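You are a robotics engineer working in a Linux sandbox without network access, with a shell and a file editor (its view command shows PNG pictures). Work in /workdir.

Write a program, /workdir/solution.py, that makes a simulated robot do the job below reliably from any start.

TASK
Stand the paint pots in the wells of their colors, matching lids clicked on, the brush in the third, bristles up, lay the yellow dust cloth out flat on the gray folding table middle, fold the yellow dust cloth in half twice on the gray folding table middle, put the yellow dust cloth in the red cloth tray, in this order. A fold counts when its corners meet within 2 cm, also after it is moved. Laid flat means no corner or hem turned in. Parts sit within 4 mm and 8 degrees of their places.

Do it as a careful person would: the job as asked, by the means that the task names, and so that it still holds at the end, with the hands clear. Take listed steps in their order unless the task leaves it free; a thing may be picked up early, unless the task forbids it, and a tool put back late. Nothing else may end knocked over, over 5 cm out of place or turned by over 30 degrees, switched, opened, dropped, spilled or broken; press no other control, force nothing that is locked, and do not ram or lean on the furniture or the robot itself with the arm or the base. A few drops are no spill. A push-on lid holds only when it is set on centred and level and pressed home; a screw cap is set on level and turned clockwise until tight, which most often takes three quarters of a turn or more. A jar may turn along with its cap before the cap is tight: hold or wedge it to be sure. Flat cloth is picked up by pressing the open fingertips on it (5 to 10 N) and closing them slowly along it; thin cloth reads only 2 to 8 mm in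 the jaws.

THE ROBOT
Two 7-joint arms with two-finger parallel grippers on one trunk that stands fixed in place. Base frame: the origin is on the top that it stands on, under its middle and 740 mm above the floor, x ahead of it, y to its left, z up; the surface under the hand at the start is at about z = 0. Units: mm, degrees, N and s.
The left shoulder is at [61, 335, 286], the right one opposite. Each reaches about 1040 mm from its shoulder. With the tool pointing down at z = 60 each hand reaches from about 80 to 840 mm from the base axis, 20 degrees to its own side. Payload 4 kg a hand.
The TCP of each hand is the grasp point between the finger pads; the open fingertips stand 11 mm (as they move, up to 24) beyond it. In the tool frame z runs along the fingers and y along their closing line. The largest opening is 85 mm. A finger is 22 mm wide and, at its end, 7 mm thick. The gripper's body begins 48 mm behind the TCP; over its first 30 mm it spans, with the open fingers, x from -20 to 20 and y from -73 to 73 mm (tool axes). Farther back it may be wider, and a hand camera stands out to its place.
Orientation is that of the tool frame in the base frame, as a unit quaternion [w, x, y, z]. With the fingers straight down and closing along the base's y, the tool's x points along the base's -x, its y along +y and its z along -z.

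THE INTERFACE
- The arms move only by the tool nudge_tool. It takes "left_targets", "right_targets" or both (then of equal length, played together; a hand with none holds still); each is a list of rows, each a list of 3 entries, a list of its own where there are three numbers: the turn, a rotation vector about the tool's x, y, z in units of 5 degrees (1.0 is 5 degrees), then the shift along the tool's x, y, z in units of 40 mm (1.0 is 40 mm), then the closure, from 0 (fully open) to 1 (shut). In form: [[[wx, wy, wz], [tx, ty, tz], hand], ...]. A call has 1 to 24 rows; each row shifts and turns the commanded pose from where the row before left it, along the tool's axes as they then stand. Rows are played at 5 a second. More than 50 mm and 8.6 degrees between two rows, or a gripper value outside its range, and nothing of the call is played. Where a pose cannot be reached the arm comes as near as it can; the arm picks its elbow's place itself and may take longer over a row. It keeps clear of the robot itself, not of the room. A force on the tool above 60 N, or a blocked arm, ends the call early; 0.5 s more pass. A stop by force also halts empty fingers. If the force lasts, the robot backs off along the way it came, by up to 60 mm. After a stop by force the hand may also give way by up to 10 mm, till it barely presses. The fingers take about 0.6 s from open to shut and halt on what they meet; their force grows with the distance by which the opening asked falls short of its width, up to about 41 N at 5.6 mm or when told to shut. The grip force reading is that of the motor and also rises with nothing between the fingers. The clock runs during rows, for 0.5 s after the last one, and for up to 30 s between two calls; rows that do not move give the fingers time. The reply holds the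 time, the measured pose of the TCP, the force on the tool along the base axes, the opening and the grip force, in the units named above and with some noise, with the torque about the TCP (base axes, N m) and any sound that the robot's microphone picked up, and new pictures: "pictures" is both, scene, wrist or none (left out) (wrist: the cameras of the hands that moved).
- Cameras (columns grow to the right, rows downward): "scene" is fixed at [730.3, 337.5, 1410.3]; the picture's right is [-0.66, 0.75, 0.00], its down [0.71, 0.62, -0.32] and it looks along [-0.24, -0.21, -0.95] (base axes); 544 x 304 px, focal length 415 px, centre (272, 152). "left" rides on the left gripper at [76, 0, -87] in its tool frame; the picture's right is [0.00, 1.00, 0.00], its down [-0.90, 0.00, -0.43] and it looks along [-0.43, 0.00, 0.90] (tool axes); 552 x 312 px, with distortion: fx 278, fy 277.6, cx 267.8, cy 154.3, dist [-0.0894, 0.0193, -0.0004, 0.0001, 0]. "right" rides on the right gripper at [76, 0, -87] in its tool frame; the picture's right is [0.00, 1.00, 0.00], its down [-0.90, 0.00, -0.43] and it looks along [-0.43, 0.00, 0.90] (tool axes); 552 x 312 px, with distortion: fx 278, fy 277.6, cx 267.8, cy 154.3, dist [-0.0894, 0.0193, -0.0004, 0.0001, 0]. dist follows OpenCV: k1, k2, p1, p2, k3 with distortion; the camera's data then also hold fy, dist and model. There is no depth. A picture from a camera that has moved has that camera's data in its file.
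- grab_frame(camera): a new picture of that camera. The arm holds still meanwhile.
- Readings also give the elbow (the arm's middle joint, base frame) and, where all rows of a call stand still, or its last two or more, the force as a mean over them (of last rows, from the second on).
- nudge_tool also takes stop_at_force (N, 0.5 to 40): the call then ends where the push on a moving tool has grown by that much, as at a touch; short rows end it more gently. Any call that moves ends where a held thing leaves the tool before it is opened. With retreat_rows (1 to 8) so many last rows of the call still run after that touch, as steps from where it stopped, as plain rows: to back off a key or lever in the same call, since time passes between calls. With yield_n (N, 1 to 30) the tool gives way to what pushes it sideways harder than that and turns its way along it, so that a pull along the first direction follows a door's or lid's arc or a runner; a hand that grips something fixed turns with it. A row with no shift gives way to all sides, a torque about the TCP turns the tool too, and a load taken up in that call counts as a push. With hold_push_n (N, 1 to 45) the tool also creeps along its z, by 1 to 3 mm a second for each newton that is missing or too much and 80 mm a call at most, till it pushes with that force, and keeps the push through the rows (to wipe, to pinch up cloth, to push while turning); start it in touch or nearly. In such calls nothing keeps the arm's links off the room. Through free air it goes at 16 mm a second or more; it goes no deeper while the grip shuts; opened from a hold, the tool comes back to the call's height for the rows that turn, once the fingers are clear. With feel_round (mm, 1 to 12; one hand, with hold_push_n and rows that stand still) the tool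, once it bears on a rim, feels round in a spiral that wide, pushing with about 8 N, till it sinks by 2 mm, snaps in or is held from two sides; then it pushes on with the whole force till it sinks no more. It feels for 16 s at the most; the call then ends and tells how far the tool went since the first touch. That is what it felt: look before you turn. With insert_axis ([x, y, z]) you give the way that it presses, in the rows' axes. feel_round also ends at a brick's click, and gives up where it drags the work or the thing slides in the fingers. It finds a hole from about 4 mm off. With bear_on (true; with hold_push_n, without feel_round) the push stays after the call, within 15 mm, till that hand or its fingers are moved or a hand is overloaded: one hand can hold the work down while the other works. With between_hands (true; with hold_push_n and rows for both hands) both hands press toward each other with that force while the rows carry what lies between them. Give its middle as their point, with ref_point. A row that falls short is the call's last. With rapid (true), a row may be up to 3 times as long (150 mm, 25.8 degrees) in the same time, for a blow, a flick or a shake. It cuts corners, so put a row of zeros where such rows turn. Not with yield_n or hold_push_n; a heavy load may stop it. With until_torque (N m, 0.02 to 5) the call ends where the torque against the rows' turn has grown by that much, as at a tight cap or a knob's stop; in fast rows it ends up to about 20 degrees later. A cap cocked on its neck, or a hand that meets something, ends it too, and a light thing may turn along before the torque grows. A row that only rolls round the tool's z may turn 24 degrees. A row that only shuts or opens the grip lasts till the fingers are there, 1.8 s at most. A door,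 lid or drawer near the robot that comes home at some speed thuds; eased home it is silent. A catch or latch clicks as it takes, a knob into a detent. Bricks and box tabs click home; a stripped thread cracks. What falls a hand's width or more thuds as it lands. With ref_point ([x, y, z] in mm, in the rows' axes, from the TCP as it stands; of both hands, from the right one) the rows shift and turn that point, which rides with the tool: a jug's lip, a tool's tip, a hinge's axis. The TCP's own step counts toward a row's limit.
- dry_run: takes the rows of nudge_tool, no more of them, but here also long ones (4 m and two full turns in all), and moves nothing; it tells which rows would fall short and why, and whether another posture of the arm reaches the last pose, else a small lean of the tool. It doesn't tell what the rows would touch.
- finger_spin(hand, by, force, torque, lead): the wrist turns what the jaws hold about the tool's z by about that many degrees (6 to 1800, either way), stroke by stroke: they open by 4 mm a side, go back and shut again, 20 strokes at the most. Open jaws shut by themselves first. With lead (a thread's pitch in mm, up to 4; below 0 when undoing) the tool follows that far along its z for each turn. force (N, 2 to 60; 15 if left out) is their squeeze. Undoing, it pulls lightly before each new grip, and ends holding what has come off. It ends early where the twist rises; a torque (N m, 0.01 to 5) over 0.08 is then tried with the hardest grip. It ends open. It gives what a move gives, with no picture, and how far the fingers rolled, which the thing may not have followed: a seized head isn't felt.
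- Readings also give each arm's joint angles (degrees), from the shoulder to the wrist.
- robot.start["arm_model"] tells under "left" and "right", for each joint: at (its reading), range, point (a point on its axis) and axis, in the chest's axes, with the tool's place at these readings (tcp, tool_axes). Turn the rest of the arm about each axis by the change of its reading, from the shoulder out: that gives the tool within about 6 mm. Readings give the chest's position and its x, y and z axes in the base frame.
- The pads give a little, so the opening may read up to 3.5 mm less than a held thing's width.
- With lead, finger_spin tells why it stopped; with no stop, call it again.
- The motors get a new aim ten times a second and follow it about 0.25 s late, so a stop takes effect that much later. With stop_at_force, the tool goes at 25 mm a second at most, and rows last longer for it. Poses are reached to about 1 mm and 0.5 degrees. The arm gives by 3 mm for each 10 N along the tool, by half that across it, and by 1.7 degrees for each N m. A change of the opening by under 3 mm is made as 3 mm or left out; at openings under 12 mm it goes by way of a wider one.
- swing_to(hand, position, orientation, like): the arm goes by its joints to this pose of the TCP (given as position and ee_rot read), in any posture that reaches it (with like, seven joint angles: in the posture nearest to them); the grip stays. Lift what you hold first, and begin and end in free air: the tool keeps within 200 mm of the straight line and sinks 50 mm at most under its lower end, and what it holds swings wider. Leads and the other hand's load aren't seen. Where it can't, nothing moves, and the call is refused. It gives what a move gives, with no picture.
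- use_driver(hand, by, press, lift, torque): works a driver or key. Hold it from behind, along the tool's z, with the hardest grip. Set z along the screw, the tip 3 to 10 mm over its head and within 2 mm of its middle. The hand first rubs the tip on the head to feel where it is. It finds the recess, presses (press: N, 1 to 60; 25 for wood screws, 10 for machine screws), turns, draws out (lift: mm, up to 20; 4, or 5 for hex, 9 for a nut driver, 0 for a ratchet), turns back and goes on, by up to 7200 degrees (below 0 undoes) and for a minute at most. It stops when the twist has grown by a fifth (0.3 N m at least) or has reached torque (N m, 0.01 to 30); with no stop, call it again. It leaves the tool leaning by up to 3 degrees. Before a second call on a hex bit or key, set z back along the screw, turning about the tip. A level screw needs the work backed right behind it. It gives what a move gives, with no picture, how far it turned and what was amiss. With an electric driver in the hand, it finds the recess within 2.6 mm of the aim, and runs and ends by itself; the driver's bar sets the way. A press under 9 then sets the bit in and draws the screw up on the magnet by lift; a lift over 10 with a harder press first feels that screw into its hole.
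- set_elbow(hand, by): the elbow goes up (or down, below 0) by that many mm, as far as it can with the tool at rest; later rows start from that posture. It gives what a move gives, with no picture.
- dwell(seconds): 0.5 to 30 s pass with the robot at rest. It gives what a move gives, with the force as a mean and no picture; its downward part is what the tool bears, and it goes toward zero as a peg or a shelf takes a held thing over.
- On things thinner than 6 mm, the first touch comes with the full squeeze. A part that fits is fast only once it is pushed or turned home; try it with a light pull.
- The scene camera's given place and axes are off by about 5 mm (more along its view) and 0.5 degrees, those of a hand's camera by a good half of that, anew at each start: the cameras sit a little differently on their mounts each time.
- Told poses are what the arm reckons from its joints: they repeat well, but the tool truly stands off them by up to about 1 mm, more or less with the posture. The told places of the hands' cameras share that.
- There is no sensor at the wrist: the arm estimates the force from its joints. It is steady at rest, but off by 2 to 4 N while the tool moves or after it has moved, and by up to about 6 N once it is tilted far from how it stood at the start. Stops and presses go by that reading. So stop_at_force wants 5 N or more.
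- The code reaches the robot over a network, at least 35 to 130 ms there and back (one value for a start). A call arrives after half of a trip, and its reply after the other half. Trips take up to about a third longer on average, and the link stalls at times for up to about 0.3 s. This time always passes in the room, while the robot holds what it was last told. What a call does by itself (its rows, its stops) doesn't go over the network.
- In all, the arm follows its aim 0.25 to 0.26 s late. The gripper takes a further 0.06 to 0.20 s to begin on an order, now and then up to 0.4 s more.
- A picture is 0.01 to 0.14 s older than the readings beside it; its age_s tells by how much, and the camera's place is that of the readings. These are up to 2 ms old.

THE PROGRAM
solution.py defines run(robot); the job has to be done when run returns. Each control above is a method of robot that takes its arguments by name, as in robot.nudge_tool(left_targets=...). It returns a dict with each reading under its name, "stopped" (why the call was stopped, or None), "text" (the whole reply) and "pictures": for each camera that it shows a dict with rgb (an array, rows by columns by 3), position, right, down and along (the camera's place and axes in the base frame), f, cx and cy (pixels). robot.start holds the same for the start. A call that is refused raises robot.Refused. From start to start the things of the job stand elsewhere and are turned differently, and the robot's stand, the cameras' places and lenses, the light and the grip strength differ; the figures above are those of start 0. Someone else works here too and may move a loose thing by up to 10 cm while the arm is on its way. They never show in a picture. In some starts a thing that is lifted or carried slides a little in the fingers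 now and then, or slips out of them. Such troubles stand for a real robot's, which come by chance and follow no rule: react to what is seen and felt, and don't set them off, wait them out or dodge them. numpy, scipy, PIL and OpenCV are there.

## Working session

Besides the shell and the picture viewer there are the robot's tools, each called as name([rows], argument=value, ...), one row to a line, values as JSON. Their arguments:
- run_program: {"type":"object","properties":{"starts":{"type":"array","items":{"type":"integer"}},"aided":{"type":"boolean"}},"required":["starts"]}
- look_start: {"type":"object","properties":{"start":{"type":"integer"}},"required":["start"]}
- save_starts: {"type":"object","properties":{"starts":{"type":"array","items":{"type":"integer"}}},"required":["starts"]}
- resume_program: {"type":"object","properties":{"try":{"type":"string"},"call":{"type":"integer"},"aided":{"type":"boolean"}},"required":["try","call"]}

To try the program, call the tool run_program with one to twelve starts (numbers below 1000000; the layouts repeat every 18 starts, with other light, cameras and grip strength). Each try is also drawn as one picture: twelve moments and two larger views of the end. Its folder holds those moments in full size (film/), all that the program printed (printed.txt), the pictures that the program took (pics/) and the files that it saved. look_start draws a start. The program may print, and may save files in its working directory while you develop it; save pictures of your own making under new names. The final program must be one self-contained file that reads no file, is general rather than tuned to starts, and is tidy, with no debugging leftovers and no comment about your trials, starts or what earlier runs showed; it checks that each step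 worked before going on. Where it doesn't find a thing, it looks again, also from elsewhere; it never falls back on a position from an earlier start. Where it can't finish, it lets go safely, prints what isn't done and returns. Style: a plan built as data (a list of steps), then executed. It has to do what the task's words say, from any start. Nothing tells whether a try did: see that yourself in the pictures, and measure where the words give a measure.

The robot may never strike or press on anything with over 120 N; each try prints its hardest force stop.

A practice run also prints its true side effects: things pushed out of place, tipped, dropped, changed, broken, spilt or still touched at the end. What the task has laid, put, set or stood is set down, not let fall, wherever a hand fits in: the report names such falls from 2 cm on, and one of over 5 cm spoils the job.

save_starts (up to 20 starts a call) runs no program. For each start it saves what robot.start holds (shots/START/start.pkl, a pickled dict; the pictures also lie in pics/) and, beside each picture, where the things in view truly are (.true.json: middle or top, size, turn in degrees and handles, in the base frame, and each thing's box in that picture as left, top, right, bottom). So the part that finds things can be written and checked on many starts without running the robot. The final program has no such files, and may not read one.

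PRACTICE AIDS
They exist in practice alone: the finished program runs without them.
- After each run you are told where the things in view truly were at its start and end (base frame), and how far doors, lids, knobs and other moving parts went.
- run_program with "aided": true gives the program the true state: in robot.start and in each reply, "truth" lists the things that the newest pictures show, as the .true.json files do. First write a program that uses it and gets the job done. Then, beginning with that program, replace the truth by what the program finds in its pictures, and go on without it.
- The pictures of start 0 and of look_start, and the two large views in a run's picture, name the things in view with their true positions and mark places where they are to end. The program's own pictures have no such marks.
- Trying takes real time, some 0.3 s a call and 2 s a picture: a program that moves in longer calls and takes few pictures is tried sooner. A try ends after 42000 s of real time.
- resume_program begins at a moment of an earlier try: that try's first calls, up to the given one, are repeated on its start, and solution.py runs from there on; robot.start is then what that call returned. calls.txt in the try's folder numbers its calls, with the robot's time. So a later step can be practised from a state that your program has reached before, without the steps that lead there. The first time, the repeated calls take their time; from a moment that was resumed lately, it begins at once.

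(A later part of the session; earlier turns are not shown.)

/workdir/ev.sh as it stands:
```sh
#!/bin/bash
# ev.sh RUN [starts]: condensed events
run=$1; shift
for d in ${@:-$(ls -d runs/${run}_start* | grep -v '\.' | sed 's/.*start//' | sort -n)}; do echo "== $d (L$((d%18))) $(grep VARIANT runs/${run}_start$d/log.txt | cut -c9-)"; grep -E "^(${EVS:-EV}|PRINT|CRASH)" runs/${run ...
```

```bash
cd /workdir && ./ev.sh 017 18 19 20 21 22 41 | grep -v 'plan Hold.*none'
```

```text
== 18 (L0) (40, 30, 9) (40, 8) ((64, 76, 85), 10)
175 see share 0.32 sides [-128, -86, -116, -163] worst 30 rough 6.0 | n34 open 0.33 top 61 z [1, 7, 1, 1] 03:169 12:180 01:139 23:189 02:177 13:284
175 plan Hold 2@25 3@34 span 246 cost 2 at [230, 102] course -45 
191 pinch [2.5 2.8] rl o40 | n36 open 0.3 top 58 z [1, 5, 18, 8] 03:138 12:186 01:140 23:174 02:173 13:261
191 plan Stretch  span 147 cost 1 at [280, 102] course -75 
200 stretch [2.5, 2.8] span 199 stopped in row 13 (r | n38 open 0.12 top 396 z [93, 106, 367, 363] 03:271 12:266 01:239 23:214 02:342 13:360
200 plan Hold  span 199 cost 1 at [230, 102] course -45 
210 glide [2.5, 2.8] | n40 open 0.85 top 34 z [1, 1, 1, 1] 03:291 12:289 01:258 23:207 02:366 13:376
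231 see share 0.97 sides [-4, -11, 0, 5] worst 28 rough 1.3 | n44 open 0.96 top 17 z [1, 1, 1, 2] 03:335 12:308 01:257 23:224 02:396 13:405
231 plan Hold 2@27 3@33 span 246 cost 1 at [230, 102] course -45 
247 pinch [3.1 2.8] rl o40 | n46 open 0.86 top 44 z [1, 1, 24, 13] 03:298 12:271 01:260 23:236 02:379 13:375
247 plan Stretch  span 213 cost 0 at [320, 102] course -45 
253 stretch [3.1, 2.8] span 220 stopped in row 5 (le | n48 open 0.1 top 399 z [92, 108, 377, 363] 03:272 12:269 01:239 23:239 02:371 13:350
253 plan Hold  span 220 cost 1 at [230, 102] course -45 
263 glide [3.1, 2.8] | n50 open 0.87 top 38 z [1, 1, 17, 1] 03:288 12:281 01:274 23:240 02:377 13:388
282 see share 0.99 sides [-6, -4, -1, 5] worst 14 rough 1.0 | n54 open 0.97 top 23 z [1, 1, 10, 1] 03:334 12:313 01:273 23:252 02:417 13:416
282 plan Hold 1@39 3@40 span 357 cost 4 at [230, 102] course 45 
304 pinch [2.5 1.6] rl o40 | n56 open 0.86 top 38 z [1, 1, 9, 1] 03:305 12:295 01:248 23:241 02:398 13:376
310 put_back  
327 see share 0.94 sides [-11, -11, -13, -6] worst 9 rough 1.1 | n58 open 0.93 top 14 z [1, 1, 9, 1] 03:317 12:314 01:272 23:254 02:401 13:421
327 plan Hold 0@36 1@38 span 239 cost 7 at [230, 72] course 90 
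PRINT lay the cloth out flat: the way is barred: an arm fell short
381 see share 0.94 sides [-11, -11, -12, -6] worst 10 rough 1.2 | n61 open 0.93 top 14 z [1, 1, 9, 1] 03:317 12:314 01:272 23:254 02:401 13:421
381 plan Hold 0@32 1@35 span 242 cost 8 at [230, 72] course 90 
PRINT lay the cloth out flat: the way is barred: an arm fell short
PRINT lay the cloth out flat: the way is barred: stopped in row 6 (right hand): the arm was blocked (hand on the other arm); the commanded pose is now the measured one
PRINT lay the cloth out flat: the way is barred: stopped in row 4 (right hand): the arm was blocked (hand on the other arm); the commanded pose is now the measured one
PRINT lay the cloth out flat: the way is barred: stopped in row 4 (right hand): the arm was blocked (hand on the other arm); the commanded pose is now the measured one
PRINT lay the cloth out flat: the way is barred: stopped in row 5 (left hand): the arm was blocked (hand on the other arm); the commanded pose is now the measured one
PRINT not done: lay the cloth out flat; fold the cloth in half; fold the cloth in half again; put the cloth in the tray
== 19 (L1) (50, 34, 9) (40, 8) ((85, 64, 54), 10)
161 see share 0.31 sides [-106, -84, -161, -101] worst 66 rough 6.7 | n33 open 0.32 top 73 z [1, 11, 3, 1] 03:154 12:197 01:133 23:225 02:202 13:274
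161 plan Hold 2@37 3@39 span 246 cost 5 at [250, 100] course -30 
177 pinch [2.4 2.4] rl o50 | n35 open 0.29 top 72 z [1, 12, 10, 9] 03:124 12:173 01:134 23:190 02:175 13:245
177 plan Stretch  span 158 cost 1 at [280, 100] course -75 
188 stretch [2.4, 2.4] span 248 stopped in row 22 (r | n37 open 0.07 top 395 z [93, 98, 362, 364] 03:272 12:264 01:253 23:277 02:376 13:377
188 plan Hold  span 248 cost 3 at [250, 100] course -30 
197 glide [2.4, 2.4] | n39 open 0.87 top 34 z [1, 1, 1, 2] 03:290 12:285 01:270 23:278 02:397 13:397
left the tool set_down<spread<lay_flat
214 see share 0.93 sides [-23, 1, -30, 1] worst 16 rough 1.1 | n42 open 0.91 top 19 z [1, 1, 1, 1] 03:303 12:322 01:271 23:233 02:417 13:384
214 plan Hold 2@37 3@40 span 253 cost 2 at [250, 100] course -30 
230 pinch [3.6 2.8] rl o50 | n44 open 0.79 top 48 z [1, 1, 20, 1] 03:263 12:270 01:275 23:246 02:398 13:344
240 glide [3.6, 2.8] | n46 open 0.77 top 39 z [1, 1, 11, 1] 03:262 12:242 01:276 23:247 02:384 13:340
260 see share 0.51 sides [-48, -42, -128, -50] worst 102 rough 3.1 | n50 open 0.45 top 240 z [1, 1, 228, 2] 03:277 12:254 01:275 23:248 02:354 13:213
260 plan Hold 0@42 3@47 span 277 cost 2 at [230, 100] course -135 
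295 pinch [2.4 0. ] lr o50 | n52 open 0.48 top 48 z [9, 1, 1, 2] 03:234 12:168 01:251 23:118 02:309 13:214
300 put_back  
310 see share 0.52 sides [-48, -73, -144, -4] worst 43 rough 4.8 | n53 open 0.52 top 38 z [1, 1, 1, 2] 03:269 12:167 01:266 23:118 02:339 13:214
310 plan Hold 3@22 0@41 span 246 cost 3 at [230, 100] course 90 
328 pinch [4.  2.8] rl o50 | n55 open 0.46 top 48 z [20, 1, 1, 32] 03:268 12:170 01:223 23:98 02:309 13:211
328 plan Stretch  span 220 cost 0 at [320, 100] course 0 
336 stretch [4.0, 2.8] span 255 stopped in row 11 (r | n57 open 0.14 top 401 z [380, 176, 176, 385] 03:295 12:302 01:206 23:211 02:375 13:353
336 plan Hold  span 255 cost 4 at [230, 100] course 90 
347 glide [4.0, 2.8] | n59 open 0.73 top 35 z [29, 1, 1, 20] 03:296 12:310 01:209 23:201 02:386 13:344
367 see share 0.85 sides [-34, -24, -34, -5] worst 13 rough 2.1 | n63 open 0.84 top 33 z [5, 1, 1, 2] 03:292 12:315 01:265 23:219 02:413 13:360
367 plan Hold 2@51 3@43 span 246 cost 5 at [250, 100] course -30 
381 pinch [1.6 6.8] rl o50 | n65 open 0.78 top 50 z [5, 1, 10, 1] 03:256 12:265 01:266 23:208 02:369 13:331
386 put_back  
396 see share 0.83 sides [-57, -14, -47, 5] worst 14 rough 3.5 | n66 open 0.8 top 33 z [5, 1, 1, 2] 03:279 12:276 01:266 23:223 02:387 13:351
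396 plan Hold 1@40 2@49 span 247 cost 3 at [250, 100] course -105 
413 pinch [2.4 3.2] lr o50 | n68 open 0.75 top 42 z [5, 9, 9, 3] 03:299 12:288 01:218 23:160 02:362 13:333
413 plan Stretch  span 247 cost 1 at [300, 130] course -105 
421 stretch [2.4, 2.8] span 297 stopped in row 13 (l | n70 open 0.09 top 397 z [157, 364, 362, 194] 03:312 12:334 01:207 23:177 02:388 13:357
421 plan Hold  span 297 cost 3 at [250, 100] course -180 
430 glide [2.4, 2.8] | n72 open 0.82 top 35 z [4, 14, 1, 21] 03:309 12:335 01:236 23:190 02:400 13:369
449 see share 0.98 sides [-5, -9, 0, 1] worst 20 rough 1.3 | n76 open 0.95 top 21 z [5, 1, 1, 21] 03:309 12:326 01:273 23:235 02:429 13:381
449 plan Hold 2@40 3@39 span 238 cost 5 at [250, 100] course -105 
464 pinch [8.  2.8] lr o50 | n78 open 0.82 top 43 z [4, 1, 11, 23] 03:271 12:281 01:274 23:238 02:393 13:359
CAP
== 20 (L2) (40, 30, 9) (64, 8) ((54, 76, 64), 10)
164 see share 0.36 sides [-33, -114, -79, -57] worst 126 rough 10.1 | n33 open 0.36 top 57 z [1, 1, 1, 15] 03:168 12:156 01:138 23:226 02:183 13:284
164 plan Hold 2@33 3@27 span 246 cost 6 at [210, 100] course -60 
180 pinch [2.7 2.7] rl o40 | n35 open 0.35 top 56 z [1, 1, 10, 9] 03:146 12:143 01:138 23:196 02:160 13:263
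180 plan Stretch  span 170 cost 1 at [300, 100] course -60 
190 stretch [2.7, 2.7] span 253 stopped in row 20 (r | n37 open 0.07 top 395 z [93, 97, 363, 362] 03:269 12:266 01:262 23:278 02:381 13:379
190 plan Hold  span 253 cost 3 at [230, 100] course -60 
199 glide [2.7, 2.7] | n39 open 0.87 top 34 z [1, 1, 1, 1] 03:286 12:282 01:270 23:278 02:396 13:394
221 see share 0.95 sides [-18, 4, -22, -4] worst 16 rough 1.1 | n43 open 0.95 top 16 z [1, 1, 1, 1] 03:328 12:328 01:272 23:248 02:425 13:412
221 plan Hold 0@41 1@37 span 241 cost 5 at [190, 130] course 120 
238 pinch [2.7 2.7] lr o40 | n45 open 0.84 top 41 z [10, 8, 2, 5] 03:281 12:284 01:272 23:258 02:389 13:385
248 glide [2.7, 2.7] | n47 open 0.89 top 33 z [2, 1, 2, 2] 03:294 12:290 01:273 23:271 02:402 13:396
269 see share 0.93 sides [-33, 4, -20, 0] worst 16 rough 1.1 | n51 open 0.93 top 18 z [1, 1, 2, 2] 03:330 12:271 01:269 23:272 02:424 13:381
269 plan Hold 2@32 3@33 span 249 cost 5 at [210, 100] course -60 
285 pinch [2.7 2.7] rl o40 | n53 open 0.82 top 41 z [1, 1, 9, 10] 03:291 12:236 01:270 23:277 02:398 13:359
295 glide [2.7, 2.7] | n55 open 0.85 top 34 z [1, 1, 2, 1] 03:261 12:257 01:274 23:275 02:376 13:379
314 see share 0.92 sides [-39, 2, -33, 3] worst 18 rough 1.4 | n59 open 0.91 top 20 z [1, 1, 1, 3] 03:301 12:297 01:274 23:258 02:399 13:402
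314 plan Hold 0@31 1@35 span 225 cost 5 at [210, 100] course 105 
329 pinch [2.7 4.7] lr o40 | n61 open 0.84 top 41 z [1, 5, 1, 5] 03:251 12:304 01:244 23:269 02:363 13:389
340 glide [2.7, 2.7] | n63 open 0.79 top 30 z [2, 2, 3, 1] 03:195 12:291 01:247 23:272 02:347 13:357
359 see share 0.86 sides [-30, 7, -72, -1] worst 10 rough 1.5 | n66 open 0.85 top 22 z [1, 1, 1, 1] 03:202 12:269 01:268 23:272 02:352 13:362
359 plan Hold 2@34 3@17 span 254 cost 7 at [210, 100] course -60 
375 pinch [2.7 2.3] rl o40 | n68 open 0.76 top 43 z [1, 1, 14, 6] 03:196 12:252 01:268 23:266 02:344 13:351
384 glide [2.7, 2.3] | n70 open 0.81 top 33 z [1, 1, 3, 1] 03:233 12:257 01:271 23:266 02:378 13:349
404 see share 0.86 sides [-37, 2, -63, 4] worst 14 rough 1.3 | n74 open 0.86 top 19 z [1, 1, 1, 1] 03:242 12:289 01:271 23:266 02:396 13:357
404 plan Hold 0@26 1@22 span 243 cost 5 at [190, 130] course 120 
420 pinch [2.7 2.7] lr o40 | n76 open 0.77 top 39 z [12, 1, 1, 1] 03:204 12:259 01:265 23:268 02:362 13:340
430 glide [2.7, 2.7] | n78 open 0.84 top 31 z [3, 1, 3, 1] 03:261 12:260 01:266 23:273 02:379 13:370
452 see share 0.91 sides [-29, 3, -39, -1] worst 5 rough 1.1 | n82 open 0.9 top 17 z [1, 1, 2, 1] 03:274 12:283 01:274 23:273 02:393 13:388
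452 plan Hold 2@32 3@34 span 248 cost 6 at [210, 100] course -60 
469 pinch [2.7 2.3] rl o40 | n84 open 0.81 top 42 z [1, 1, 12, 8] 03:241 12:259 01:273 23:277 02:378 13:366
CAP
== 21 (L3) (50, 34, 9) (64, 8) ((64, 76, 85), 10)
159 see share 0.32 sides [-107, -105, -78, -86] worst 84 rough 9.1 | n33 open 0.32 top 71 z [1, 1, 2, 36] 03:138 12:152 01:134 23:201 02:177 13:249
159 plan Hold 1@37 2@39 span 246 cost 2 at [250, 50] course 90 
178 pinch [8.4 2.4] lr o50 | n35 open 0.3 top 60 z [1, 1, 9, 35] 03:141 12:186 01:125 23:178 02:171 13:252
178 plan Stretch  span 151 cost 1 at [320, 50] course -180 
190 stretch [8.4, 2.4] span 252 stopped in row 24 (r | n37 open 0.12 top 402 z [206, 344, 362, 166] 03:219 12:302 01:143 23:203 02:309 13:306
190 plan Hold  span 252 cost 1 at [250, 50] course 90 
199 glide [8.8, 2.4] | n39 open 0.6 top 41 z [1, 1, 2, 1] 03:212 12:316 01:157 23:223 02:292 13:339
218 see share 0.69 sides [-44, -21, -61, -69] worst 29 rough 2.5 | n42 open 0.68 top 29 z [1, 18, 1, 1] 03:212 12:302 01:159 23:267 02:302 13:342
218 plan Hold 3@37 0@32 span 228 cost 3 at [250, 50] course -90 
236 pinch [2.4 2.4] lr o50 | n44 open 0.6 top 42 z [1, 16, 1, 15] 03:184 12:310 01:160 23:230 02:280 13:322
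245 glide [2.4, 2.4] | n46 open 0.71 top 44 z [1, 2, 1, 10] 03:251 12:295 01:221 23:239 02:347 13:365
260 see share 0.79 sides [-34, 1, -64, -38] worst 17 rough 2.5 | n49 open 0.78 top 44 z [1, 2, 1, 1] 03:275 12:296 01:206 23:274 02:360 13:381
260 plan Hold 2@43 3@44 span 243 cost 3 at [270, 50] course -105 
277 pinch [2.4 2.4] lr o50 | n51 open 0.7 top 44 z [1, 2, 15, 1] 03:261 12:256 01:200 23:271 02:336 13:359
288 glide [2.4, 2.4] | n53 open 0.84 top 33 z [1, 1, 5, 2] 03:284 12:280 01:267 23:248 02:385 13:379
301 see share 0.93 sides [-4, 6, -48, 4] worst 13 rough 3.0 | n56 open 0.91 top 28 z [1, 1, 1, 1] 03:298 12:331 01:267 23:227 02:416 13:381
301 plan Hold 0@40 1@39 span 245 cost 2 at [250, 50] course 90 
321 pinch [2.8 2.4] lr o50 | n58 open 0.81 top 41 z [1, 12, 1, 2] 03:267 12:286 01:273 23:233 02:394 13:353
331 glide [2.4, 2.4] | n60 open 0.84 top 36 z [1, 3, 2, 24] 03:242 12:295 01:267 23:264 02:371 13:382
349 see share 0.93 sides [-18, 10, -37, -5] worst 19 rough 1.2 | n63 open 0.9 top 32 z [1, 2, 2, 24] 03:288 12:333 01:243 23:265 02:401 13:399
349 plan Hold 1@42 2@43 span 292 cost 8 at [250, 80] course -135 
366 pinch [2.8 2.4] lr o50 | n65 open 0.81 top 43 z [1, 11, 13, 24] 03:298 12:326 01:214 23:216 02:382 13:375
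376 glide [2.8, 2.4] | n67 open 0.8 top 42 z [1, 1, 2, 24] 03:325 12:312 01:215 23:222 02:400 13:371
397 see share 0.86 sides [-26, -27, 8, -37] worst 29 rough 2.0 | n71 open 0.86 top 23 z [1, 1, 15, 23] 03:325 12:305 01:204 23:261 02:405 13:375
397 plan Hold 3@31 0@41 span 306 cost 6 at [270, 80] course 0 
410 pinch [2.4 3.2] rl o50 | n73 open 0.69 top 44 z [11, 1, 1, 10] 03:329 12:318 01:147 23:212 02:382 13:353
419 glide [2.4, 2.8] | n75 open 0.8 top 39 z [1, 1, 1, 4] 03:310 12:332 01:192 23:221 02:396 13:366
439 see share 0.88 sides [5, -2, -17, -47] worst 29 rough 1.9 | n79 open 0.87 top 33 z [6, 1, 1, 12] 03:295 12:331 01:224 23:270 02:408 13:388
439 plan Hold 1@31 2@41 span 306 cost 7 at [230, 80] course -180 
457 pinch [2.8 2.4] lr o50 | n81 open 0.86 top 44 z [3, 1, 16, 12] 03:330 12:304 01:197 23:225 02:406 13:354
466 glide [2.8, 2.4] | n83 open 0.77 top 46 z [2, 3, 6, 14] 03:331 12:299 01:165 23:235 02:402 13:336
CAP
== 22 (L4) (40, 30, 9) (40, 8) ((85, 64, 54), 10)
172 see share 0.31 sides [-97, -124, -175, -91] worst 59 rough 6.6 | n34 open 0.31 top 66 z [1, 1, 2, 1] 03:121 12:154 01:118 23:215 02:208 13:212
172 plan Hold 1@26 2@33 span 246 cost 10 at [230, 152] course 120 
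188 pinch [1.6 2.6] lr o40 | n36 open 0.3 top 61 z [1, 1, 13, 1] 03:136 12:190 01:97 23:211 02:210 13:217
193 put_back  
203 see share 0.34 sides [-55, -101, -125, -19] worst 166 rough 5.9 | n37 open 0.34 top 59 z [1, 1, 1, 1] 03:139 12:162 01:114 23:228 02:217 13:223
203 plan Hold 3@28 1@21 span 246 cost 8 at [210, 122] course 105 
220 pinch [2.6 3.5] rl o40 | n39 open 0.36 top 62 z [1, 1, 1, 12] 03:130 12:156 01:104 23:200 02:224 13:179
220 plan Stretch  span 191 cost 1 at [320, 152] course 45 
234 stretch [2.6, 3.5] span 328 stopped in row 9 (ri | n41 open 0.18 top 401 z [204, 352, 250, 370] 02:54
234 plan Hold  span 328 cost 2 at [230, 122] course 30 
242 glide [2.6, 3.5] | n43 open 0.33 top 41 z [1, 1, 28, 4] 02:30
260 see share 0.39 sides [-180, -70, -17, -105] worst 36 rough 2.7 | n46 open 0.38 top 36 z [1, 1, 36, 1] 02:38
260 plan Hold 1@37 0@5 span 246 cost 4 at [230, 152] course 120 
277 pinch [3.5 3.8] lr o40 | n48 open 0.37 top 57 z [23, 1, 57, 1] 02:42
277 plan Stretch  span 171 cost 0 at [320, 152] course 165 
284 stretch [3.2, 3.8] span 163 stopped in row 3 (ri | n50 open 0.17 top 412 z [377, 290, 411, 188] 02:42
284 plan Hold  span 163 cost 3 at [270, 122] course 120 
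294 glide [3.2, 3.8] | n52 open 0.31 top 49 z [14, 9, 49, 10] 02:42
left the tool set_down<spread<lay_flat
312 see share 0.38 sides [-62, 17, -309, -39] worst 40 rough 2.9 | n55 open 0.38 top 33 z [1, 21, 4, 9] 02:46
312 plan Hold 3@53 1@64 span 246 cost 6 at [230, 122] course -45 
330 pinch [3.5 2.9] rl o40 | n57 open 0.35 top 46 z [1, 19, 17, 1] 02:44
330 plan Stretch  span 224 cost 0 at [320, 152] course 0 
338 stretch [3.5, 2.9] span 258 stopped in row 11 (r | n59 open 0.21 top 400 z [185, 314, 271, 352] 03:208 12:157 01:219 23:191 02:106 13:303
338 plan Hold  span 258 cost 2 at [230, 122] course -45 
347 glide [3.5, 2.9] | n61 open 0.35 top 40 z [11, 2, 6, 1] 03:205 12:109 01:187 23:224 02:81 13:256
368 see share 0.42 sides [-71, -19, -239, -51] worst 24 rough 3.7 | n65 open 0.42 top 35 z [11, 1, 3, 1] 03:230 12:132 01:203 23:229 02:73 13:260
368 plan Hold 1@52 0@32 span 246 cost 2 at [230, 122] course 105 
386 pinch [3.5 2.9] lr o40 | n67 open 0.39 top 44 z [11, 1, 35, 1] 03:217 12:143 01:214 23:238 02:89 13:245
386 plan Stretch  span 210 cost 0 at [320, 152] course 120 
396 stretch [3.5, 2.9] span 255 stopped in row 13 (l | n69 open 0.16 top 399 z [368, 314, 392, 157] 03:258 12:155 01:240 23:241 02:104 13:180
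396 plan Hold  span 255 cost 1 at [230, 152] course 120 
404 glide [3.5, 2.9] | n71 open 0.37 top 46 z [7, 8, 39, 17] 03:264 12:133 01:232 23:228 02:110 13:210
424 see share 0.41 sides [-18, -36, -301, -6] worst 35 rough 3.4 | n74 open 0.4 top 38 z [13, 16, 31, 17] 03:299 12:119 01:204 23:237 02:89 13:209
424 plan Hold 3@41 1@38 span 246 cost 5 at [250, 122] course 90 
440 pinch [0.  4.8] rl o40 | n76 open 0.4 top 58 z [12, 10, 30, 13] 03:294 12:115 01:208 23:253 02:100 13:213
446 put_back  
456 see share 0.42 sides [3, -3, -318, -17] worst 31 rough 3.5 | n77 open 0.42 top 31 z [8, 6, 27, 12] 03:316 12:114 01:209 23:260 02:100 13:224
456 plan Hold 0@38 3@50 span 246 cost 5 at [230, 122] course -60 
CAP
== 41 (L5) (50, 34, 9) (40, 8) ((54, 76, 64), 10)
170 see share 0.25 sides [-148, -131, -105, -185] worst 34 rough 10.6 | n34 open 0.26 top 73 z [1, 1, 2, 1] 03:144 12:124 01:140 23:173 02:164 13:240
170 plan Hold 3@36 1@42 span 246 cost 1 at [272, 52] course 75 
186 pinch [2.1 2.1] rl o50 | n36 open 0.22 top 69 z [1, 1, 10, 1] 03:154 12:122 01:130 23:160 02:172 13:224
186 plan Stretch  span 191 cost 0 at [320, 52] course 75 
201 stretch [2.1, 2.1] span 375 stopped in row 19 (l | n38 open 0.17 top 402 z [190, 353, 257, 346] 03:286 12:261 01:235 23:192 02:104 13:408
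201 plan Hold  span 375 cost 1 at [332, 52] course 0 
209 glide [2.1, 2.1] | n40 open 0.44 top 42 z [6, 4, 2, 1] 03:267 12:269 01:253 23:191 02:76 13:394
226 see share 0.51 sides [-211, -32, 47, -49] worst 28 rough 1.8 | n43 open 0.51 top 43 z [4, 10, 1, 1] 03:275 12:292 01:265 23:188 02:92 13:353
226 plan Hold 0@38 3@50 span 257 cost 0 at [272, 52] course -105 
242 pinch [2.4 3.1] lr o50 | n45 open 0.44 top 50 z [10, 19, 1, 1] 03:288 12:282 01:219 23:190 02:116 13:349
242 plan Stretch  span 257 cost 0 at [320, 52] course -150 
248 stretch [2.4, 3.1] span 269 stopped in row 6 (le | n47 open 0.17 top 404 z [364, 161, 347, 350] 03:269 12:208 01:208 23:159 02:114 13:305
248 plan Hold  span 269 cost 0 at [272, 52] course -90 
257 glide [2.4, 3.1] | n49 open 0.46 top 43 z [6, 1, 3, 1] 03:279 12:258 01:224 23:171 02:110 13:350
271 see share 0.54 sides [-14, -104, -75, -9] worst 40 rough 2.0 | n52 open 0.54 top 30 z [1, 1, 4, 2] 03:257 12:277 01:265 23:165 02:92 13:374
271 plan Hold 1@45 0@44 span 214 cost 3 at [272, 52] course -105 
left the tool pinch<g<spread
289 pinch [2.4 0. ] lr o50 | n54 open 0.48 top 44 z [1, 15, 4, 2] 03:274 12:264 01:243 23:171 02:106 13:338
294 put_back  
304 see share 0.52 sides [-49, -155, -7, -8] worst 57 rough 2.2 | n55 open 0.52 top 28 z [1, 1, 13, 2] 03:256 12:275 01:258 23:165 02:92 13:357
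304 plan Hold 1@43 0@40 span 246 cost 3 at [272, 22] course 165 
321 pinch [3.1 2.1] lr o50 | n57 open 0.45 top 54 z [28, 14, 11, 2] 02:54
321 plan Stretch  span 191 cost 1 at [320, 52] course -180 
327 stretch [2.4, 2.1] span 193 stopped in row 4 (ri | n59 open 0.14 top 401 z [377, 365, 100, 100] 03:277 12:267 01:238 23:268 02:384 13:357
327 plan Hold  span 193 cost 1 at [272, 52] course -120 
336 glide [2.4, 1.8] | n61 open 0.89 top 42 z [16, 9, 1, 1] 03:302 12:283 01:243 23:276 02:408 13:372
355 see share 0.96 sides [-8, -12, -2, 2] worst 22 rough 1.9 | n65 open 0.94 top 19 z [6, 1, 1, 1] 03:320 12:304 01:254 23:277 02:423 13:395
355 plan Hold 3@43 2@43 span 221 cost 3 at [272, 52] course 90 
376 pinch [2.4 2.4] lr o50 | n67 open 0.89 top 40 z [3, 1, 4, 10] 03:320 12:289 01:258 23:237 02:394 13:390
388 glide [2.4, 2.4] | n69 open 0.82 top 33 z [5, 1, 1, 1] 03:299 12:277 01:256 23:227 02:391 13:360
405 see share 0.92 sides [-13, -5, -24, -6] worst 14 rough 2.4 | n72 open 0.91 top 19 z [4, 1, 2, 1] 03:300 12:314 01:256 23:271 02:421 13:387
405 plan Hold 3@42 2@42 span 240 cost 4 at [252, 52] course 75 
427 pinch [2.4 2.4] rl o50 | n74 open 0.87 top 40 z [5, 1, 2, 1] 03:278 12:289 01:263 23:274 02:401 13:379
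437 glide [2.4, 2.4] | n76 open 0.82 top 34 z [2, 3, 1, 1] 03:257 12:258 01:269 23:269 02:380 13:365
452 see share 0.87 sides [-43, 5, -48, -4] worst 9 rough 1.3 | n79 open 0.85 top 17 z [2, 2, 1, 1] 03:266 12:259 01:269 23:264 02:384 13:364
452 plan Hold 3@26 2@19 span 249 cost 1 at [272, 52] course 75 
CAP
```

```bash
cd /workdir && ./ev.sh 017 25 26 45 31 34 29 | grep -v 'plan '
```

```text
== 25 (L7) (40, 30, 9) (64, 8) ((64, 76, 85), 10)
175 see share 0.29 sides [-101, -136, -119, -171] worst 21 rough 9.2 | n35 open 0.29 top 69 z [1, 1, 12, 1] 03:137 12:172 01:143 23:154 02:167 13:250
200 pinch [2.6 2.6] lr o40 | n37 open 0.27 top 62 z [1, 8, 2, 9] 03:152 12:164 01:133 23:135 02:173 13:235
217 stretch [2.6, 2.6] span 397  | n39 open 0.26 top 396 z [216, 377, 254, 364] 03:322 12:297 01:218 23:219 02:146 13:433
229 glide [2.6, 2.6] | n41 open 0.47 top 38 z [2, 17, 1, 3] 03:287 12:321 01:227 23:234 02:98 13:425
252 see share 0.34 sides [-82, -131, -69, -147] worst 65 rough 3.6 | n45 open 0.33 top 240 z [31, 200, 1, 1] 03:230 12:262 01:185 23:274 02:107 13:266
269 pinch [2.3 2.6] rl o40 | n47 open 0.39 top 55 z [1, 1, 11, 9] 03:219 12:77 01:97 23:266 02:94 13:310
278 glide [2.3, 2.6] | n49 open 0.8 top 41 z [1, 1, 1, 8] 03:301 12:234 01:273 23:265 02:385 13:371
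295 see share 0.87 sides [-15, 8, -73, -10] worst 22 rough 1.7 | n52 open 0.86 top 23 z [1, 1, 1, 1] 03:335 12:227 01:275 23:260 02:378 13:390
312 pinch [2.6 2.3] rl o40 | n54 open 0.79 top 42 z [12, 7, 1, 1] 03:293 12:207 01:260 23:267 02:360 13:362
322 glide [2.6, 2.3] | n56 open 0.88 top 34 z [4, 1, 1, 1] 03:293 12:273 01:256 23:275 02:406 13:368
342 see share 1.00 sides [3, 3, -15, 5] worst 13 rough 1.0 | n60 open 0.98 top 14 z [1, 1, 1, 1] 03:334 12:296 01:260 23:275 02:434 13:391
366 pinch [2.6 2.6] lr o40 | n62 open 0.87 top 44 z [1, 1, 12, 7] 03:288 12:261 01:266 23:276 02:403 13:366
376 glide [2.6, 2.6] | n64 open 0.88 top 33 z [1, 1, 6, 1] 03:288 12:287 01:273 23:279 02:403 13:394
399 see share 0.96 sides [-19, 3, -24, 3] worst 19 rough 1.5 | n68 open 0.95 top 20 z [1, 1, 1, 1] 03:334 12:326 01:274 23:252 02:427 13:416
415 pinch [2.6 2.3] rl o40 | n70 open 0.86 top 42 z [10, 7, 1, 1] 03:283 12:278 01:263 23:271 02:396 13:378
427 glide [2.6, 2.3] | n72 open 0.89 top 33 z [1, 1, 1, 1] 03:291 12:295 01:268 23:271 02:400 13:396
447 see share 0.95 sides [-21, 1, -29, 7] worst 22 rough 1.6 | n76 open 0.94 top 18 z [1, 1, 1, 1] 03:333 12:312 01:257 23:271 02:422 13:411
CAP
== 26 (L8) (50, 34, 9) (64, 8) ((85, 64, 54), 10)
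165 see share 0.28 sides [-84, -128, -85, -73] worst 120 rough 5.0 | n36 open 0.28 top 62 z [1, 3, 2, 1] 03:118 12:138 01:152 23:209 02:155 13:262
183 pinch [2.3 3.4] rl o50 | n38 open 0.25 top 65 z [1, 4, 10, 17] 03:96 12:120 01:154 23:173 02:128 13:241
194 stretch [2.3, 3.4] span 194 stopped in row 14 (r | n40 open 0.11 top 420 z [98, 100, 366, 365] 03:268 12:266 01:212 23:213 02:347 13:334
203 glide [2.3, 3.4] | n42 open 0.73 top 51 z [1, 1, 1, 5] 03:287 12:279 01:239 23:216 02:365 13:361
222 see share 0.82 sides [0, -67, 0, -33] worst 9 rough 2.2 | n46 open 0.81 top 31 z [1, 1, 1, 2] 03:323 12:326 01:239 23:210 02:403 13:385
239 pinch [1.9 2.7] lr o50 | n48 open 0.75 top 43 z [1, 12, 8, 2] 03:321 12:332 01:216 23:181 02:388 13:375
248 glide [1.9, 2.7] | n50 open 0.86 top 33 z [1, 4, 1, 2] 03:336 12:321 01:238 23:228 02:402 13:404
266 see share 0.90 sides [1, -31, -1, -30] worst 13 rough 1.0 | n53 open 0.89 top 15 z [1, 14, 1, 2] 03:335 12:302 01:258 23:221 02:405 13:389
286 pinch [2.3 2.3] rl o50 | n55 open 0.75 top 43 z [13, 15, 1, 1] 03:335 12:302 01:212 23:178 02:384 13:361
295 glide [2.3, 2.3] | n57 open 0.83 top 33 z [1, 8, 5, 1] 03:314 12:333 01:225 23:206 02:403 13:373
314 see share 0.87 sides [3, -47, 3, -30] worst 7 rough 1.1 | n60 open 0.85 top 18 z [1, 7, 6, 1] 03:317 12:332 01:205 23:188 02:396 13:362
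331 pinch [2.3 1.9] rl o50 | n62 open 0.75 top 46 z [1, 8, 23, 1] 03:279 12:293 01:213 23:193 02:371 13:328
337 stretch [2.3, 1.9] span 202 stopped in row 4 (ri | n64 open 0.09 top 397 z [91, 96, 378, 344] 03:254 12:284 01:216 23:205 02:366 13:314
346 glide [2.3, 1.9] | n66 open 0.78 top 37 z [1, 6, 14, 1] 03:269 12:297 01:210 23:204 02:373 13:326
364 see share 0.87 sides [6, -33, -13, -29] worst 17 rough 1.2 | n70 open 0.87 top 20 z [1, 5, 5, 1] 03:277 12:332 01:208 23:207 02:397 13:335
387 pinch [1.9 2.3] lr o50 | n72 open 0.72 top 44 z [1, 13, 12, 1] 03:288 12:338 01:161 23:176 02:381 13:326
396 glide [1.9, 2.3] | n74 open 0.85 top 35 z [4, 6, 2, 13] 03:327 12:323 01:237 23:224 02:408 13:389
412 see share 0.90 sides [-4, -32, 3, -28] worst 23 rough 1.4 | n77 open 0.87 top 21 z [4, 1, 2, 13] 03:326 12:296 01:269 23:229 02:404 13:391
447 pinch [2.3 2.7] rl o50 | n79 open 0.73 top 42 z [9, 1, 1, 19] 03:325 12:302 01:224 23:208 02:383 13:378
456 glide [2.3, 2.7] | n81 open 0.88 top 34 z [1, 1, 15, 14] 03:324 12:333 01:229 23:228 02:401 13:400
CAP
== 45 (L9) (40, 30, 9) (40, 8) ((54, 76, 64), 10)
166 see share 0.32 sides [-150, -110, -86, -87] worst 70 rough 7.2 | n33 open 0.32 top 67 z [1, 1, 1, 1] 03:170 12:93 01:125 23:218 02:179 13:238
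179 pinch [2.7 2.7] lr o40 | n35 open 0.29 top 66 z [1, 1, 23, 9] 03:148 12:75 01:125 23:201 02:160 13:221
190 stretch [2.7, 2.7] span 248 stopped in row 21 (l | n37 open 0.1 top 397 z [95, 97, 375, 371] 03:277 12:279 01:250 23:278 02:393 13:373
199 glide [2.7, 2.7] | n39 open 0.89 top 33 z [1, 1, 13, 9] 03:300 12:287 01:272 23:278 02:405 13:399
213 see share 1.00 sides [-2, 1, -3, 0] worst 7 rough 1.1 | n42 open 0.98 top 6 z [1, 1, 1, 1] 03:335 12:322 01:272 23:267 02:428 13:422
228 pinch [2.7 2.7] lr o40 | n44 open 0.86 top 42 z [1, 1, 1, 1] 03:292 12:281 01:273 23:268 02:398 13:390
236 glide [2.7, 2.7] | n46 open 0.5 top 30 z [2, 1, 3, 3] 03:10 12:7
248 see share 1.04 sides [7, 3, 4, 0] worst 5 rough 1.1 | n47 open 0.52 top 14 z [1, 1, 3, 3] 03:11 12:7
263 pinch [4.6 3. ] rl o54 | n49 open 0.41 top 49 z [2, 1, 3, 4] 03:5 12:5
270 glide [4.6, 3.0] | n51 open 0.24 top 39 z [1, 3, 5, 1] SPREAD 30
290 see share 1.11 sides [7, 4, 4, 11] worst 5 rough 1.5 | n52 open 0.27 top 32 z [1, 3, 5, 1] SPREAD 30
left the tool drag<g<slide_to_edge
311 drag  
315 see share 1.09 sides [2, 7, 5, 6] worst 5 rough 1.3 | n54 open 0.27 top 26 z [-1, 2, 4, 1] SPREAD 30
left the tool drag<g<slide_to_edge
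326 drag  
331 see share 1.08 sides [1, 8, 6, 5] worst 5 rough 1.2 | n55 open 0.27 top 26 z [-6, 0, 3, 1] SPREAD 28
364 see share 1.10 sides [-19, 7, 7, 25] worst 12 rough 2.2 | n62 open 0.28 top 36 z [5, 8, 10, 7] 12:5 01:4 23:67 02:9
382 pat  | n63 open 0.27 top 36 z [5, 8, 9, 7] 12:5 01:5 23:67 02:9
389 see share 1.10 sides [-1, 13, -28, 40] worst 12 rough 1.8 | n64 open 0.27 top 36 z [5, 8, 9, 7] 12:5 01:5 23:67 02:9
PRINT put the cloth in the tray: the cloth does not lie folded in the tray
395 see share 0.28 sides [-164, -123, -191, -93] worst 14 rough 1.9 | n66 open 0.27 top 36 z [5, 8, 9, 7] 12:5 01:5 23:67 02:9
407 pinch [1.9 6.5] rl o40 | n68 open 0.24 top 51 z [5, 8, 9, 7] 12:15 01:5 02:19
407 stretch [1.9, 6.5] span 86  | n70 open 0.24 top 51 z [5, 8, 9, 7] 12:15 01:5 02:19
left the tool glide<g<spread
428 glide [0.0, 4.2] | n72 open 0.24 top 39 z [2, 6, 10, 2] SPREAD 39
446 see share 0.26 sides [-155, -125, -164, -136] worst 19 rough 1.7 | n76 open 0.27 top 29 z [3, 5, 7, 1] SPREAD 35
464 pinch [1.9] r o40 | n77 open 0.25 top 45 z [2, 3, 11, 2] SPREAD 42
CAP
== 31 (L13) (50, 34, 9) (40, 8) ((64, 76, 85), 10)
PRINT green pot: the green pot is not where it was
PRINT green pot: the green pot slipped from the fingers
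182 see share 0.35 sides [-114, -83, -115, -129] worst 35 rough 13.9 | n40 open 0.35 top 53 z [1, 1, 2, 1] 03:165 12:165 01:135 23:219 02:188 13:277
198 pinch [2.4 2.8] rl o50 | n42 open 0.34 top 53 z [1, 1, 18, 9] 03:140 12:147 01:133 23:193 02:172 13:249
209 stretch [2.4, 2.8] span 244 stopped in row 22 (r | n44 open 0.1 top 396 z [106, 139, 360, 366] 03:264 12:221 01:248 23:271 02:348 13:360
218 glide [2.4, 2.8] | n46 open 0.81 top 35 z [1, 1, 1, 8] 03:289 12:240 01:257 23:274 02:378 13:370
236 see share 0.95 sides [-40, 5, 1, -2] worst 14 rough 1.4 | n50 open 0.93 top 15 z [1, 1, 2, 1] 03:331 12:279 01:258 23:266 02:408 13:395
248 pinch [2.4 2.4] rl o50 | n52 open 0.88 top 43 z [12, 1, 2, 9] 03:329 12:313 01:214 23:222 02:401 13:375
257 glide [2.4, 2.4] | n54 open 0.84 top 37 z [1, 1, 3, 1] 03:321 12:329 01:229 23:226 02:401 13:393
275 see share 0.91 sides [0, -22, -7, -31] worst 31 rough 1.3 | n58 open 0.89 top 24 z [1, 1, 3, 1] 03:294 12:329 01:272 23:272 02:420 13:407
292 pinch [2.8 4. ] lr o50 | n60 open 0.79 top 50 z [1, 1, 23, 11] 03:253 12:279 01:272 23:258 02:392 13:357
302 glide [2.8, 4.0] | n62 open 0.81 top 40 z [1, 1, 16, 2] 03:246 12:297 01:249 23:261 02:379 13:364
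316 see share 0.90 sides [12, -15, -36, -16] worst 18 rough 1.9 | n65 open 0.88 top 30 z [1, 1, 1, 2] 03:274 12:334 01:248 23:241 02:401 13:376
333 pinch [2.  2.8] lr o50 | n67 open 0.8 top 43 z [6, 1, 10, 1] 03:314 12:330 01:228 23:194 02:401 13:366
342 glide [2.0, 2.8] | n69 open 0.82 top 35 z [3, 1, 1, 20] 03:331 12:299 01:223 23:226 02:403 13:369
358 see share 0.92 sides [-7, -44, 7, -5] worst 38 rough 1.8 | n72 open 0.9 top 30 z [4, 1, 1, 19] 03:330 12:271 01:256 23:261 02:404 13:386
376 pinch [2.8 2.8] rl o50 | n74 open 0.76 top 41 z [24, 1, 1, 11] 03:334 12:289 01:225 23:225 02:389 13:379
384 glide [2.8, 2.8] | n76 open 0.87 top 33 z [15, 1, 1, 2] 03:334 12:325 01:237 23:232 02:415 13:394
409 see share 0.95 sides [8, -25, -1, -15] worst 24 rough 1.4 | n81 open 0.92 top 18 z [2, 1, 1, 4] 03:301 12:325 01:271 23:271 02:427 13:400
427 pinch [2.8 3.6] lr o50 | n83 open 0.8 top 50 z [1, 1, 10, 14] 03:259 12:279 01:274 23:260 02:396 13:361
438 glide [2.8, 3.6] | n85 open 0.83 top 45 z [1, 1, 3, 5] 03:276 12:291 01:273 23:255 02:403 13:371
458 see share 0.97 sides [4, -12, -5, -10] worst 15 rough 1.3 | n89 open 0.96 top 18 z [1, 1, 1, 4] 03:313 12:331 01:274 23:275 02:432 13:414
CAP
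== 34 (L16) (40, 30, 9) (64, 8) ((85, 64, 54), 10)
168 see share 0.28 sides [-83, -87, -151, -122] worst 79 rough 11.4 | n34 open 0.3 top 63 z [1, 1, 2, 10] 03:58
183 pinch [3.2 2.4] rl o40 | n36 open 0.26 top 57 z [1, 1, 8, 28] 03:74 12:108 01:149 23:134 02:149 13:183
197 stretch [0.0, 2.4] span 293 stopped in row 7 (ri | n38 open 0.15 top 396 z [170, 73, 178, 382] 02:30
206 glide [0.0, 2.4] | n40 open 0.33 top 56 z [1, 1, 1, 19] 03:236 12:86 01:109 23:163 02:74 13:177
222 see share 0.36 sides [-142, -129, -47, -117] worst 16 rough 3.9 | n43 open 0.36 top 55 z [1, 1, 1, 7] 03:228 12:89 01:111 23:155 02:75 13:166
236 pinch [2.4 4.1] rl o40 | n45 open 0.35 top 64 z [1, 1, 1, 27] 03:224 12:102 01:107 23:148 02:84 13:166
245 stretch [2.4, 4.1] span 313 stopped in row 19 (l | n47 open 0.15 top 423 z [253, 348, 244, 382] 03:248 12:144 01:99 23:196 02:73 13:241
254 glide [2.4, 3.6] | n49 open 0.31 top 41 z [3, 6, 4, 16] 03:244 12:155 01:94 23:208 02:76 13:242
277 see share 0.35 sides [-151, -157, -42, -88] worst 39 rough 3.0 | n53 open 0.35 top 44 z [5, 5, 2, 30] 03:231 12:175 01:108 23:215 02:79 13:218
294 pinch [3.6 3.2] lr o40 | n55 open 0.32 top 54 z [6, 2, 8, 26] 03:227 12:178 01:111 23:184 02:95 13:211
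304 stretch [2.4, 2.8] span 270 stopped in row 21 (l | n57 open 0.11 top 396 z [161, 340, 366, 162] 03:273 12:278 01:180 23:209 02:357 13:311
312 glide [2.4, 2.8] | n59 open 0.62 top 41 z [28, 1, 2, 11] 03:262 12:271 01:139 23:215 02:325 13:309
329 see share 0.73 sides [-19, -25, -74, -46] worst 23 rough 3.0 | n62 open 0.71 top 37 z [31, 1, 1, 11] 03:260 12:299 01:185 23:264 02:339 13:370
355 pinch [2.  2.4] rl o40 | n64 open 0.67 top 42 z [30, 1, 18, 13] 03:234 12:280 01:198 23:246 02:321 13:352
367 glide [1.5, 2.4] | n66 open 0.81 top 35 z [1, 1, 1, 10] 03:299 12:270 01:239 23:224 02:372 13:361
391 see share 0.89 sides [-2, -33, 3, -28] worst 8 rough 1.4 | n70 open 0.88 top 26 z [1, 1, 1, 9] 03:332 12:300 01:240 23:200 02:385 13:384
408 pinch [4.1 2.4] rl o40 | n72 open 0.77 top 42 z [1, 1, 7, 14] 03:294 12:258 01:240 23:204 02:350 13:356
414 stretch [4.1, 2.4] span 215 stopped in row 4 (ri | n74 open 0.09 top 395 z [93, 102, 359, 366] 03:275 12:259 01:236 23:212 02:333 13:362
423 glide [4.1, 2.4] | n76 open 0.77 top 33 z [1, 1, 1, 3] 03:294 12:247 01:240 23:214 02:346 13:357
442 see share 0.88 sides [-7, -31, 4, -32] worst 9 rough 1.3 | n80 open 0.87 top 25 z [1, 1, 1, 10] 03:331 12:273 01:239 23:201 02:363 13:380
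460 pinch [2.4 2.4] rl o40 | n82 open 0.78 top 40 z [1, 1, 1, 13] 03:296 12:263 01:242 23:215 02:364 13:357
466 stretch [2.4, 2.4] span 219 stopped in row 4 (ri | n84 open 0.1 top 395 z [92, 104, 350, 368] 03:277 12:248 01:239 23:225 02:342 13:357
CAP
== 29 (L11) (50, 34, 9) (64, 8) ((54, 76, 64), 10)
161 see share 0.34 sides [-93, -97, -156, -99] worst 49 rough 6.6 | n33 open 0.33 top 61 z [1, 1, 1, 1] 03:143 12:175 01:112 23:214 02:194 13:241
178 pinch [2.4 7.6] rl o50 | n35 open 0.32 top 71 z [1, 14, 3, 6] 03:155 12:161 01:110 23:197 02:199 13:230
192 stretch [2.4, 4.9] span 345 stopped in row 10 (l | n37 open 0.17 top 417 z [230, 369, 255, 364] 03:303 12:199 01:157 23:211 02:95 13:344
200 glide [2.4, 4.9] | n39 open 0.34 top 51 z [3, 1, 2, 1] 03:300 12:211 01:173 23:208 02:94 13:350
219 see share 0.48 sides [-208, -46, 36, -50] worst 28 rough 1.6 | n42 open 0.47 top 35 z [6, 3, 2, 1] 02:48
237 pinch [4.1 3.2] lr o50 | n44 open 0.4 top 71 z [12, 22, 27, 1] 02:34
244 stretch [4.1, 3.2] span 201 stopped in row 6 (le | n46 open 0.17 top 409 z [370, 373, 385, 138] 02:34
253 glide [4.1, 3.2] | n48 open 0.4 top 48 z [5, 16, 22, 1] 02:35
PRINT lay the cloth out flat: the way is barred: an arm fell short
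303 see share 0.32 sides [-40, -121, -123, -161] worst 20 rough 6.1 | n53 open 0.33 top 49 z [1, 40, 1, 1] 02:25
342 pinch [3.2 3.5] lr o50 | n55 open 0.23 top 67 z [25, 59, 23, 17] 02:14
351 glide [3.2, 3.5] | n57 open 0.42 top 48 z [19, 1, 13, 15] 02:18
367 see share 0.48 sides [-62, -153, -54, 16] worst 26 rough 2.7 | n60 open 0.48 top 28 z [1, 1, 2, 1] 02:31
384 pinch [2.4 1.6] rl o50 | n62 open 0.47 top 63 z [1, 20, 2, 22] 02:28
391 put_back  
399 see share 0.50 sides [-36, -15, -187, -10] worst 39 rough 2.9 | n63 open 0.49 top 30 z [1, 1, 2, 1] 02:28
417 pinch [2.4 2.7] rl o50 | n65 open 0.46 top 59 z [1, 9, 2, 1] 02:38
425 stretch [2.4, 2.7] span 316 stopped in row 11 (l | n67 open 0.15 top 421 z [214, 358, 270, 344] 03:286 12:194 01:155 23:157 02:129 13:312
434 glide [2.7, 2.7] | n69 open 0.39 top 42 z [1, 1, 3, 7] 03:269 12:223 01:199 23:157 02:112 13:328
457 see share 0.45 sides [-72, -33, -61, -167] worst 24 rough 3.9 | n73 open 0.45 top 44 z [1, 1, 2, 21] 03:254 12:235 01:219 23:170 02:86 13:306
CAP
```

```bash
cd /workdir && cat t_seq.py t_shots.py && python3 t_seq.py 017 250 1.45 5 18:34,44,54,58 20:43,51,59,66,74,82 25:52,60,68,76 45:42
```

```text
import sys,re
from lib import *
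run=sys.argv[1]; ims=[]
half=int(sys.argv[2]); res=float(sys.argv[3]); cols=int(sys.argv[4])
for a in sys.argv[5:]:
    s,_,ns=a.partition(':'); S=load(run,int(s)); L=open(f'runs/{run}_start{s}/log.txt').read().split('\n')
    evs=[(i,int(re.search(r'\| n(\d+)',l).group(1))) for i,l in enumerate(L) if l.startswith('EV') and ' see ' in l and '| n' in l]
    for k,(i,n) in enumerate(evs):
        if ns and n not in eval('['+ns+']'): continue
        sh=S[n]; c=sh['truth']['yellow dust cloth']; v=seen(sh); t=Sheet(v,np.array(c['centre'][:2])); t.view=v
        nxt=L[i:evs[k+1][0] if k+1<len(evs) else None]; pin=[l.split('pinch')[1].split('|')[0].strip() for l in nxt if l.startswith('EV') and ' pinch' in l]
        im,to=sheet_img(t,f'{s}:{n} {c["lies_open"]} {" ".join(pin)}',half,res,c['own_corners'])
        for j,l in enumerate(nxt):
            if 'touch_down<pinch' in l and 'hold_push' in l:
                for m in nxt[j+1:j+3]:
                    if m.startswith('     l ') or m.startswith('     r '):
                        p=np.array(m.split('|')[0].split()[1:],float); tp=tip_of(p); ax=axes_of(p)
                        for sg in (-1,1):
                            q=[tp+ax[:,1]*sg*(p[6]/2+d)+ax[:,0]*w for d,w in ((0,-11),(0,11),(7,11),(7,-11))]
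                            cv2.polylines(im,[np.array([to(x) for x in q])],True,(255,0,255),1)
        ims.append(im)
mont(ims,'v/a.png',cols)
"""t_shots.py RUN cols scale start:n,n ... -> raw shots with the true corners"""
import sys
from lib import *
run,cols,k=sys.argv[1],int(sys.argv[2]),float(sys.argv[3]); ims=[]
for a in sys.argv[4:]:
    s,ns=a.split(':'); S=load(run,s)
    for n in ns.split(','):
        for sh in ([S[int(n)]] if n.isdigit() else [x for x in S if x['tag'].startswith(n.replace('_',' '))]):
            im=cv2.resize(np.ascontiguousarray(sh['pic']['rgb'][...,::-1]),None,fx=k,fy=k,interpolation=cv2.INTER_CUBIC if k>1 else cv2.INTER_AREA); c=sh['truth'].get('yellow dust cloth')
            if c and sh['camera']!='scene':
                v=View(sh['pic'],85,sh['mount'] if sh['camera']=='left' else np.zeros(6),np.ones(3))
                for i,p in enumerate(v.pixels(np.array(c['own_corners']))):
                    if np.isfinite(p).all() and abs(p).max()<2000: dots(im,p,(255,0,0),k,2); cv2.putText(im,str(i),tuple((p*k+4).astype(int).tolist()),0,.4,(255,0,0))
            cv2.putText(im,f"{s}:{sh['n']} {sh['camera'][0]} {sh['tag'][:22]} {sh['opening'].get(sh['camera'],'')}",(3,12),0,.45,(0,0,255),1); ims.append(im)
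mont(ims,'v/a.png',cols)
```

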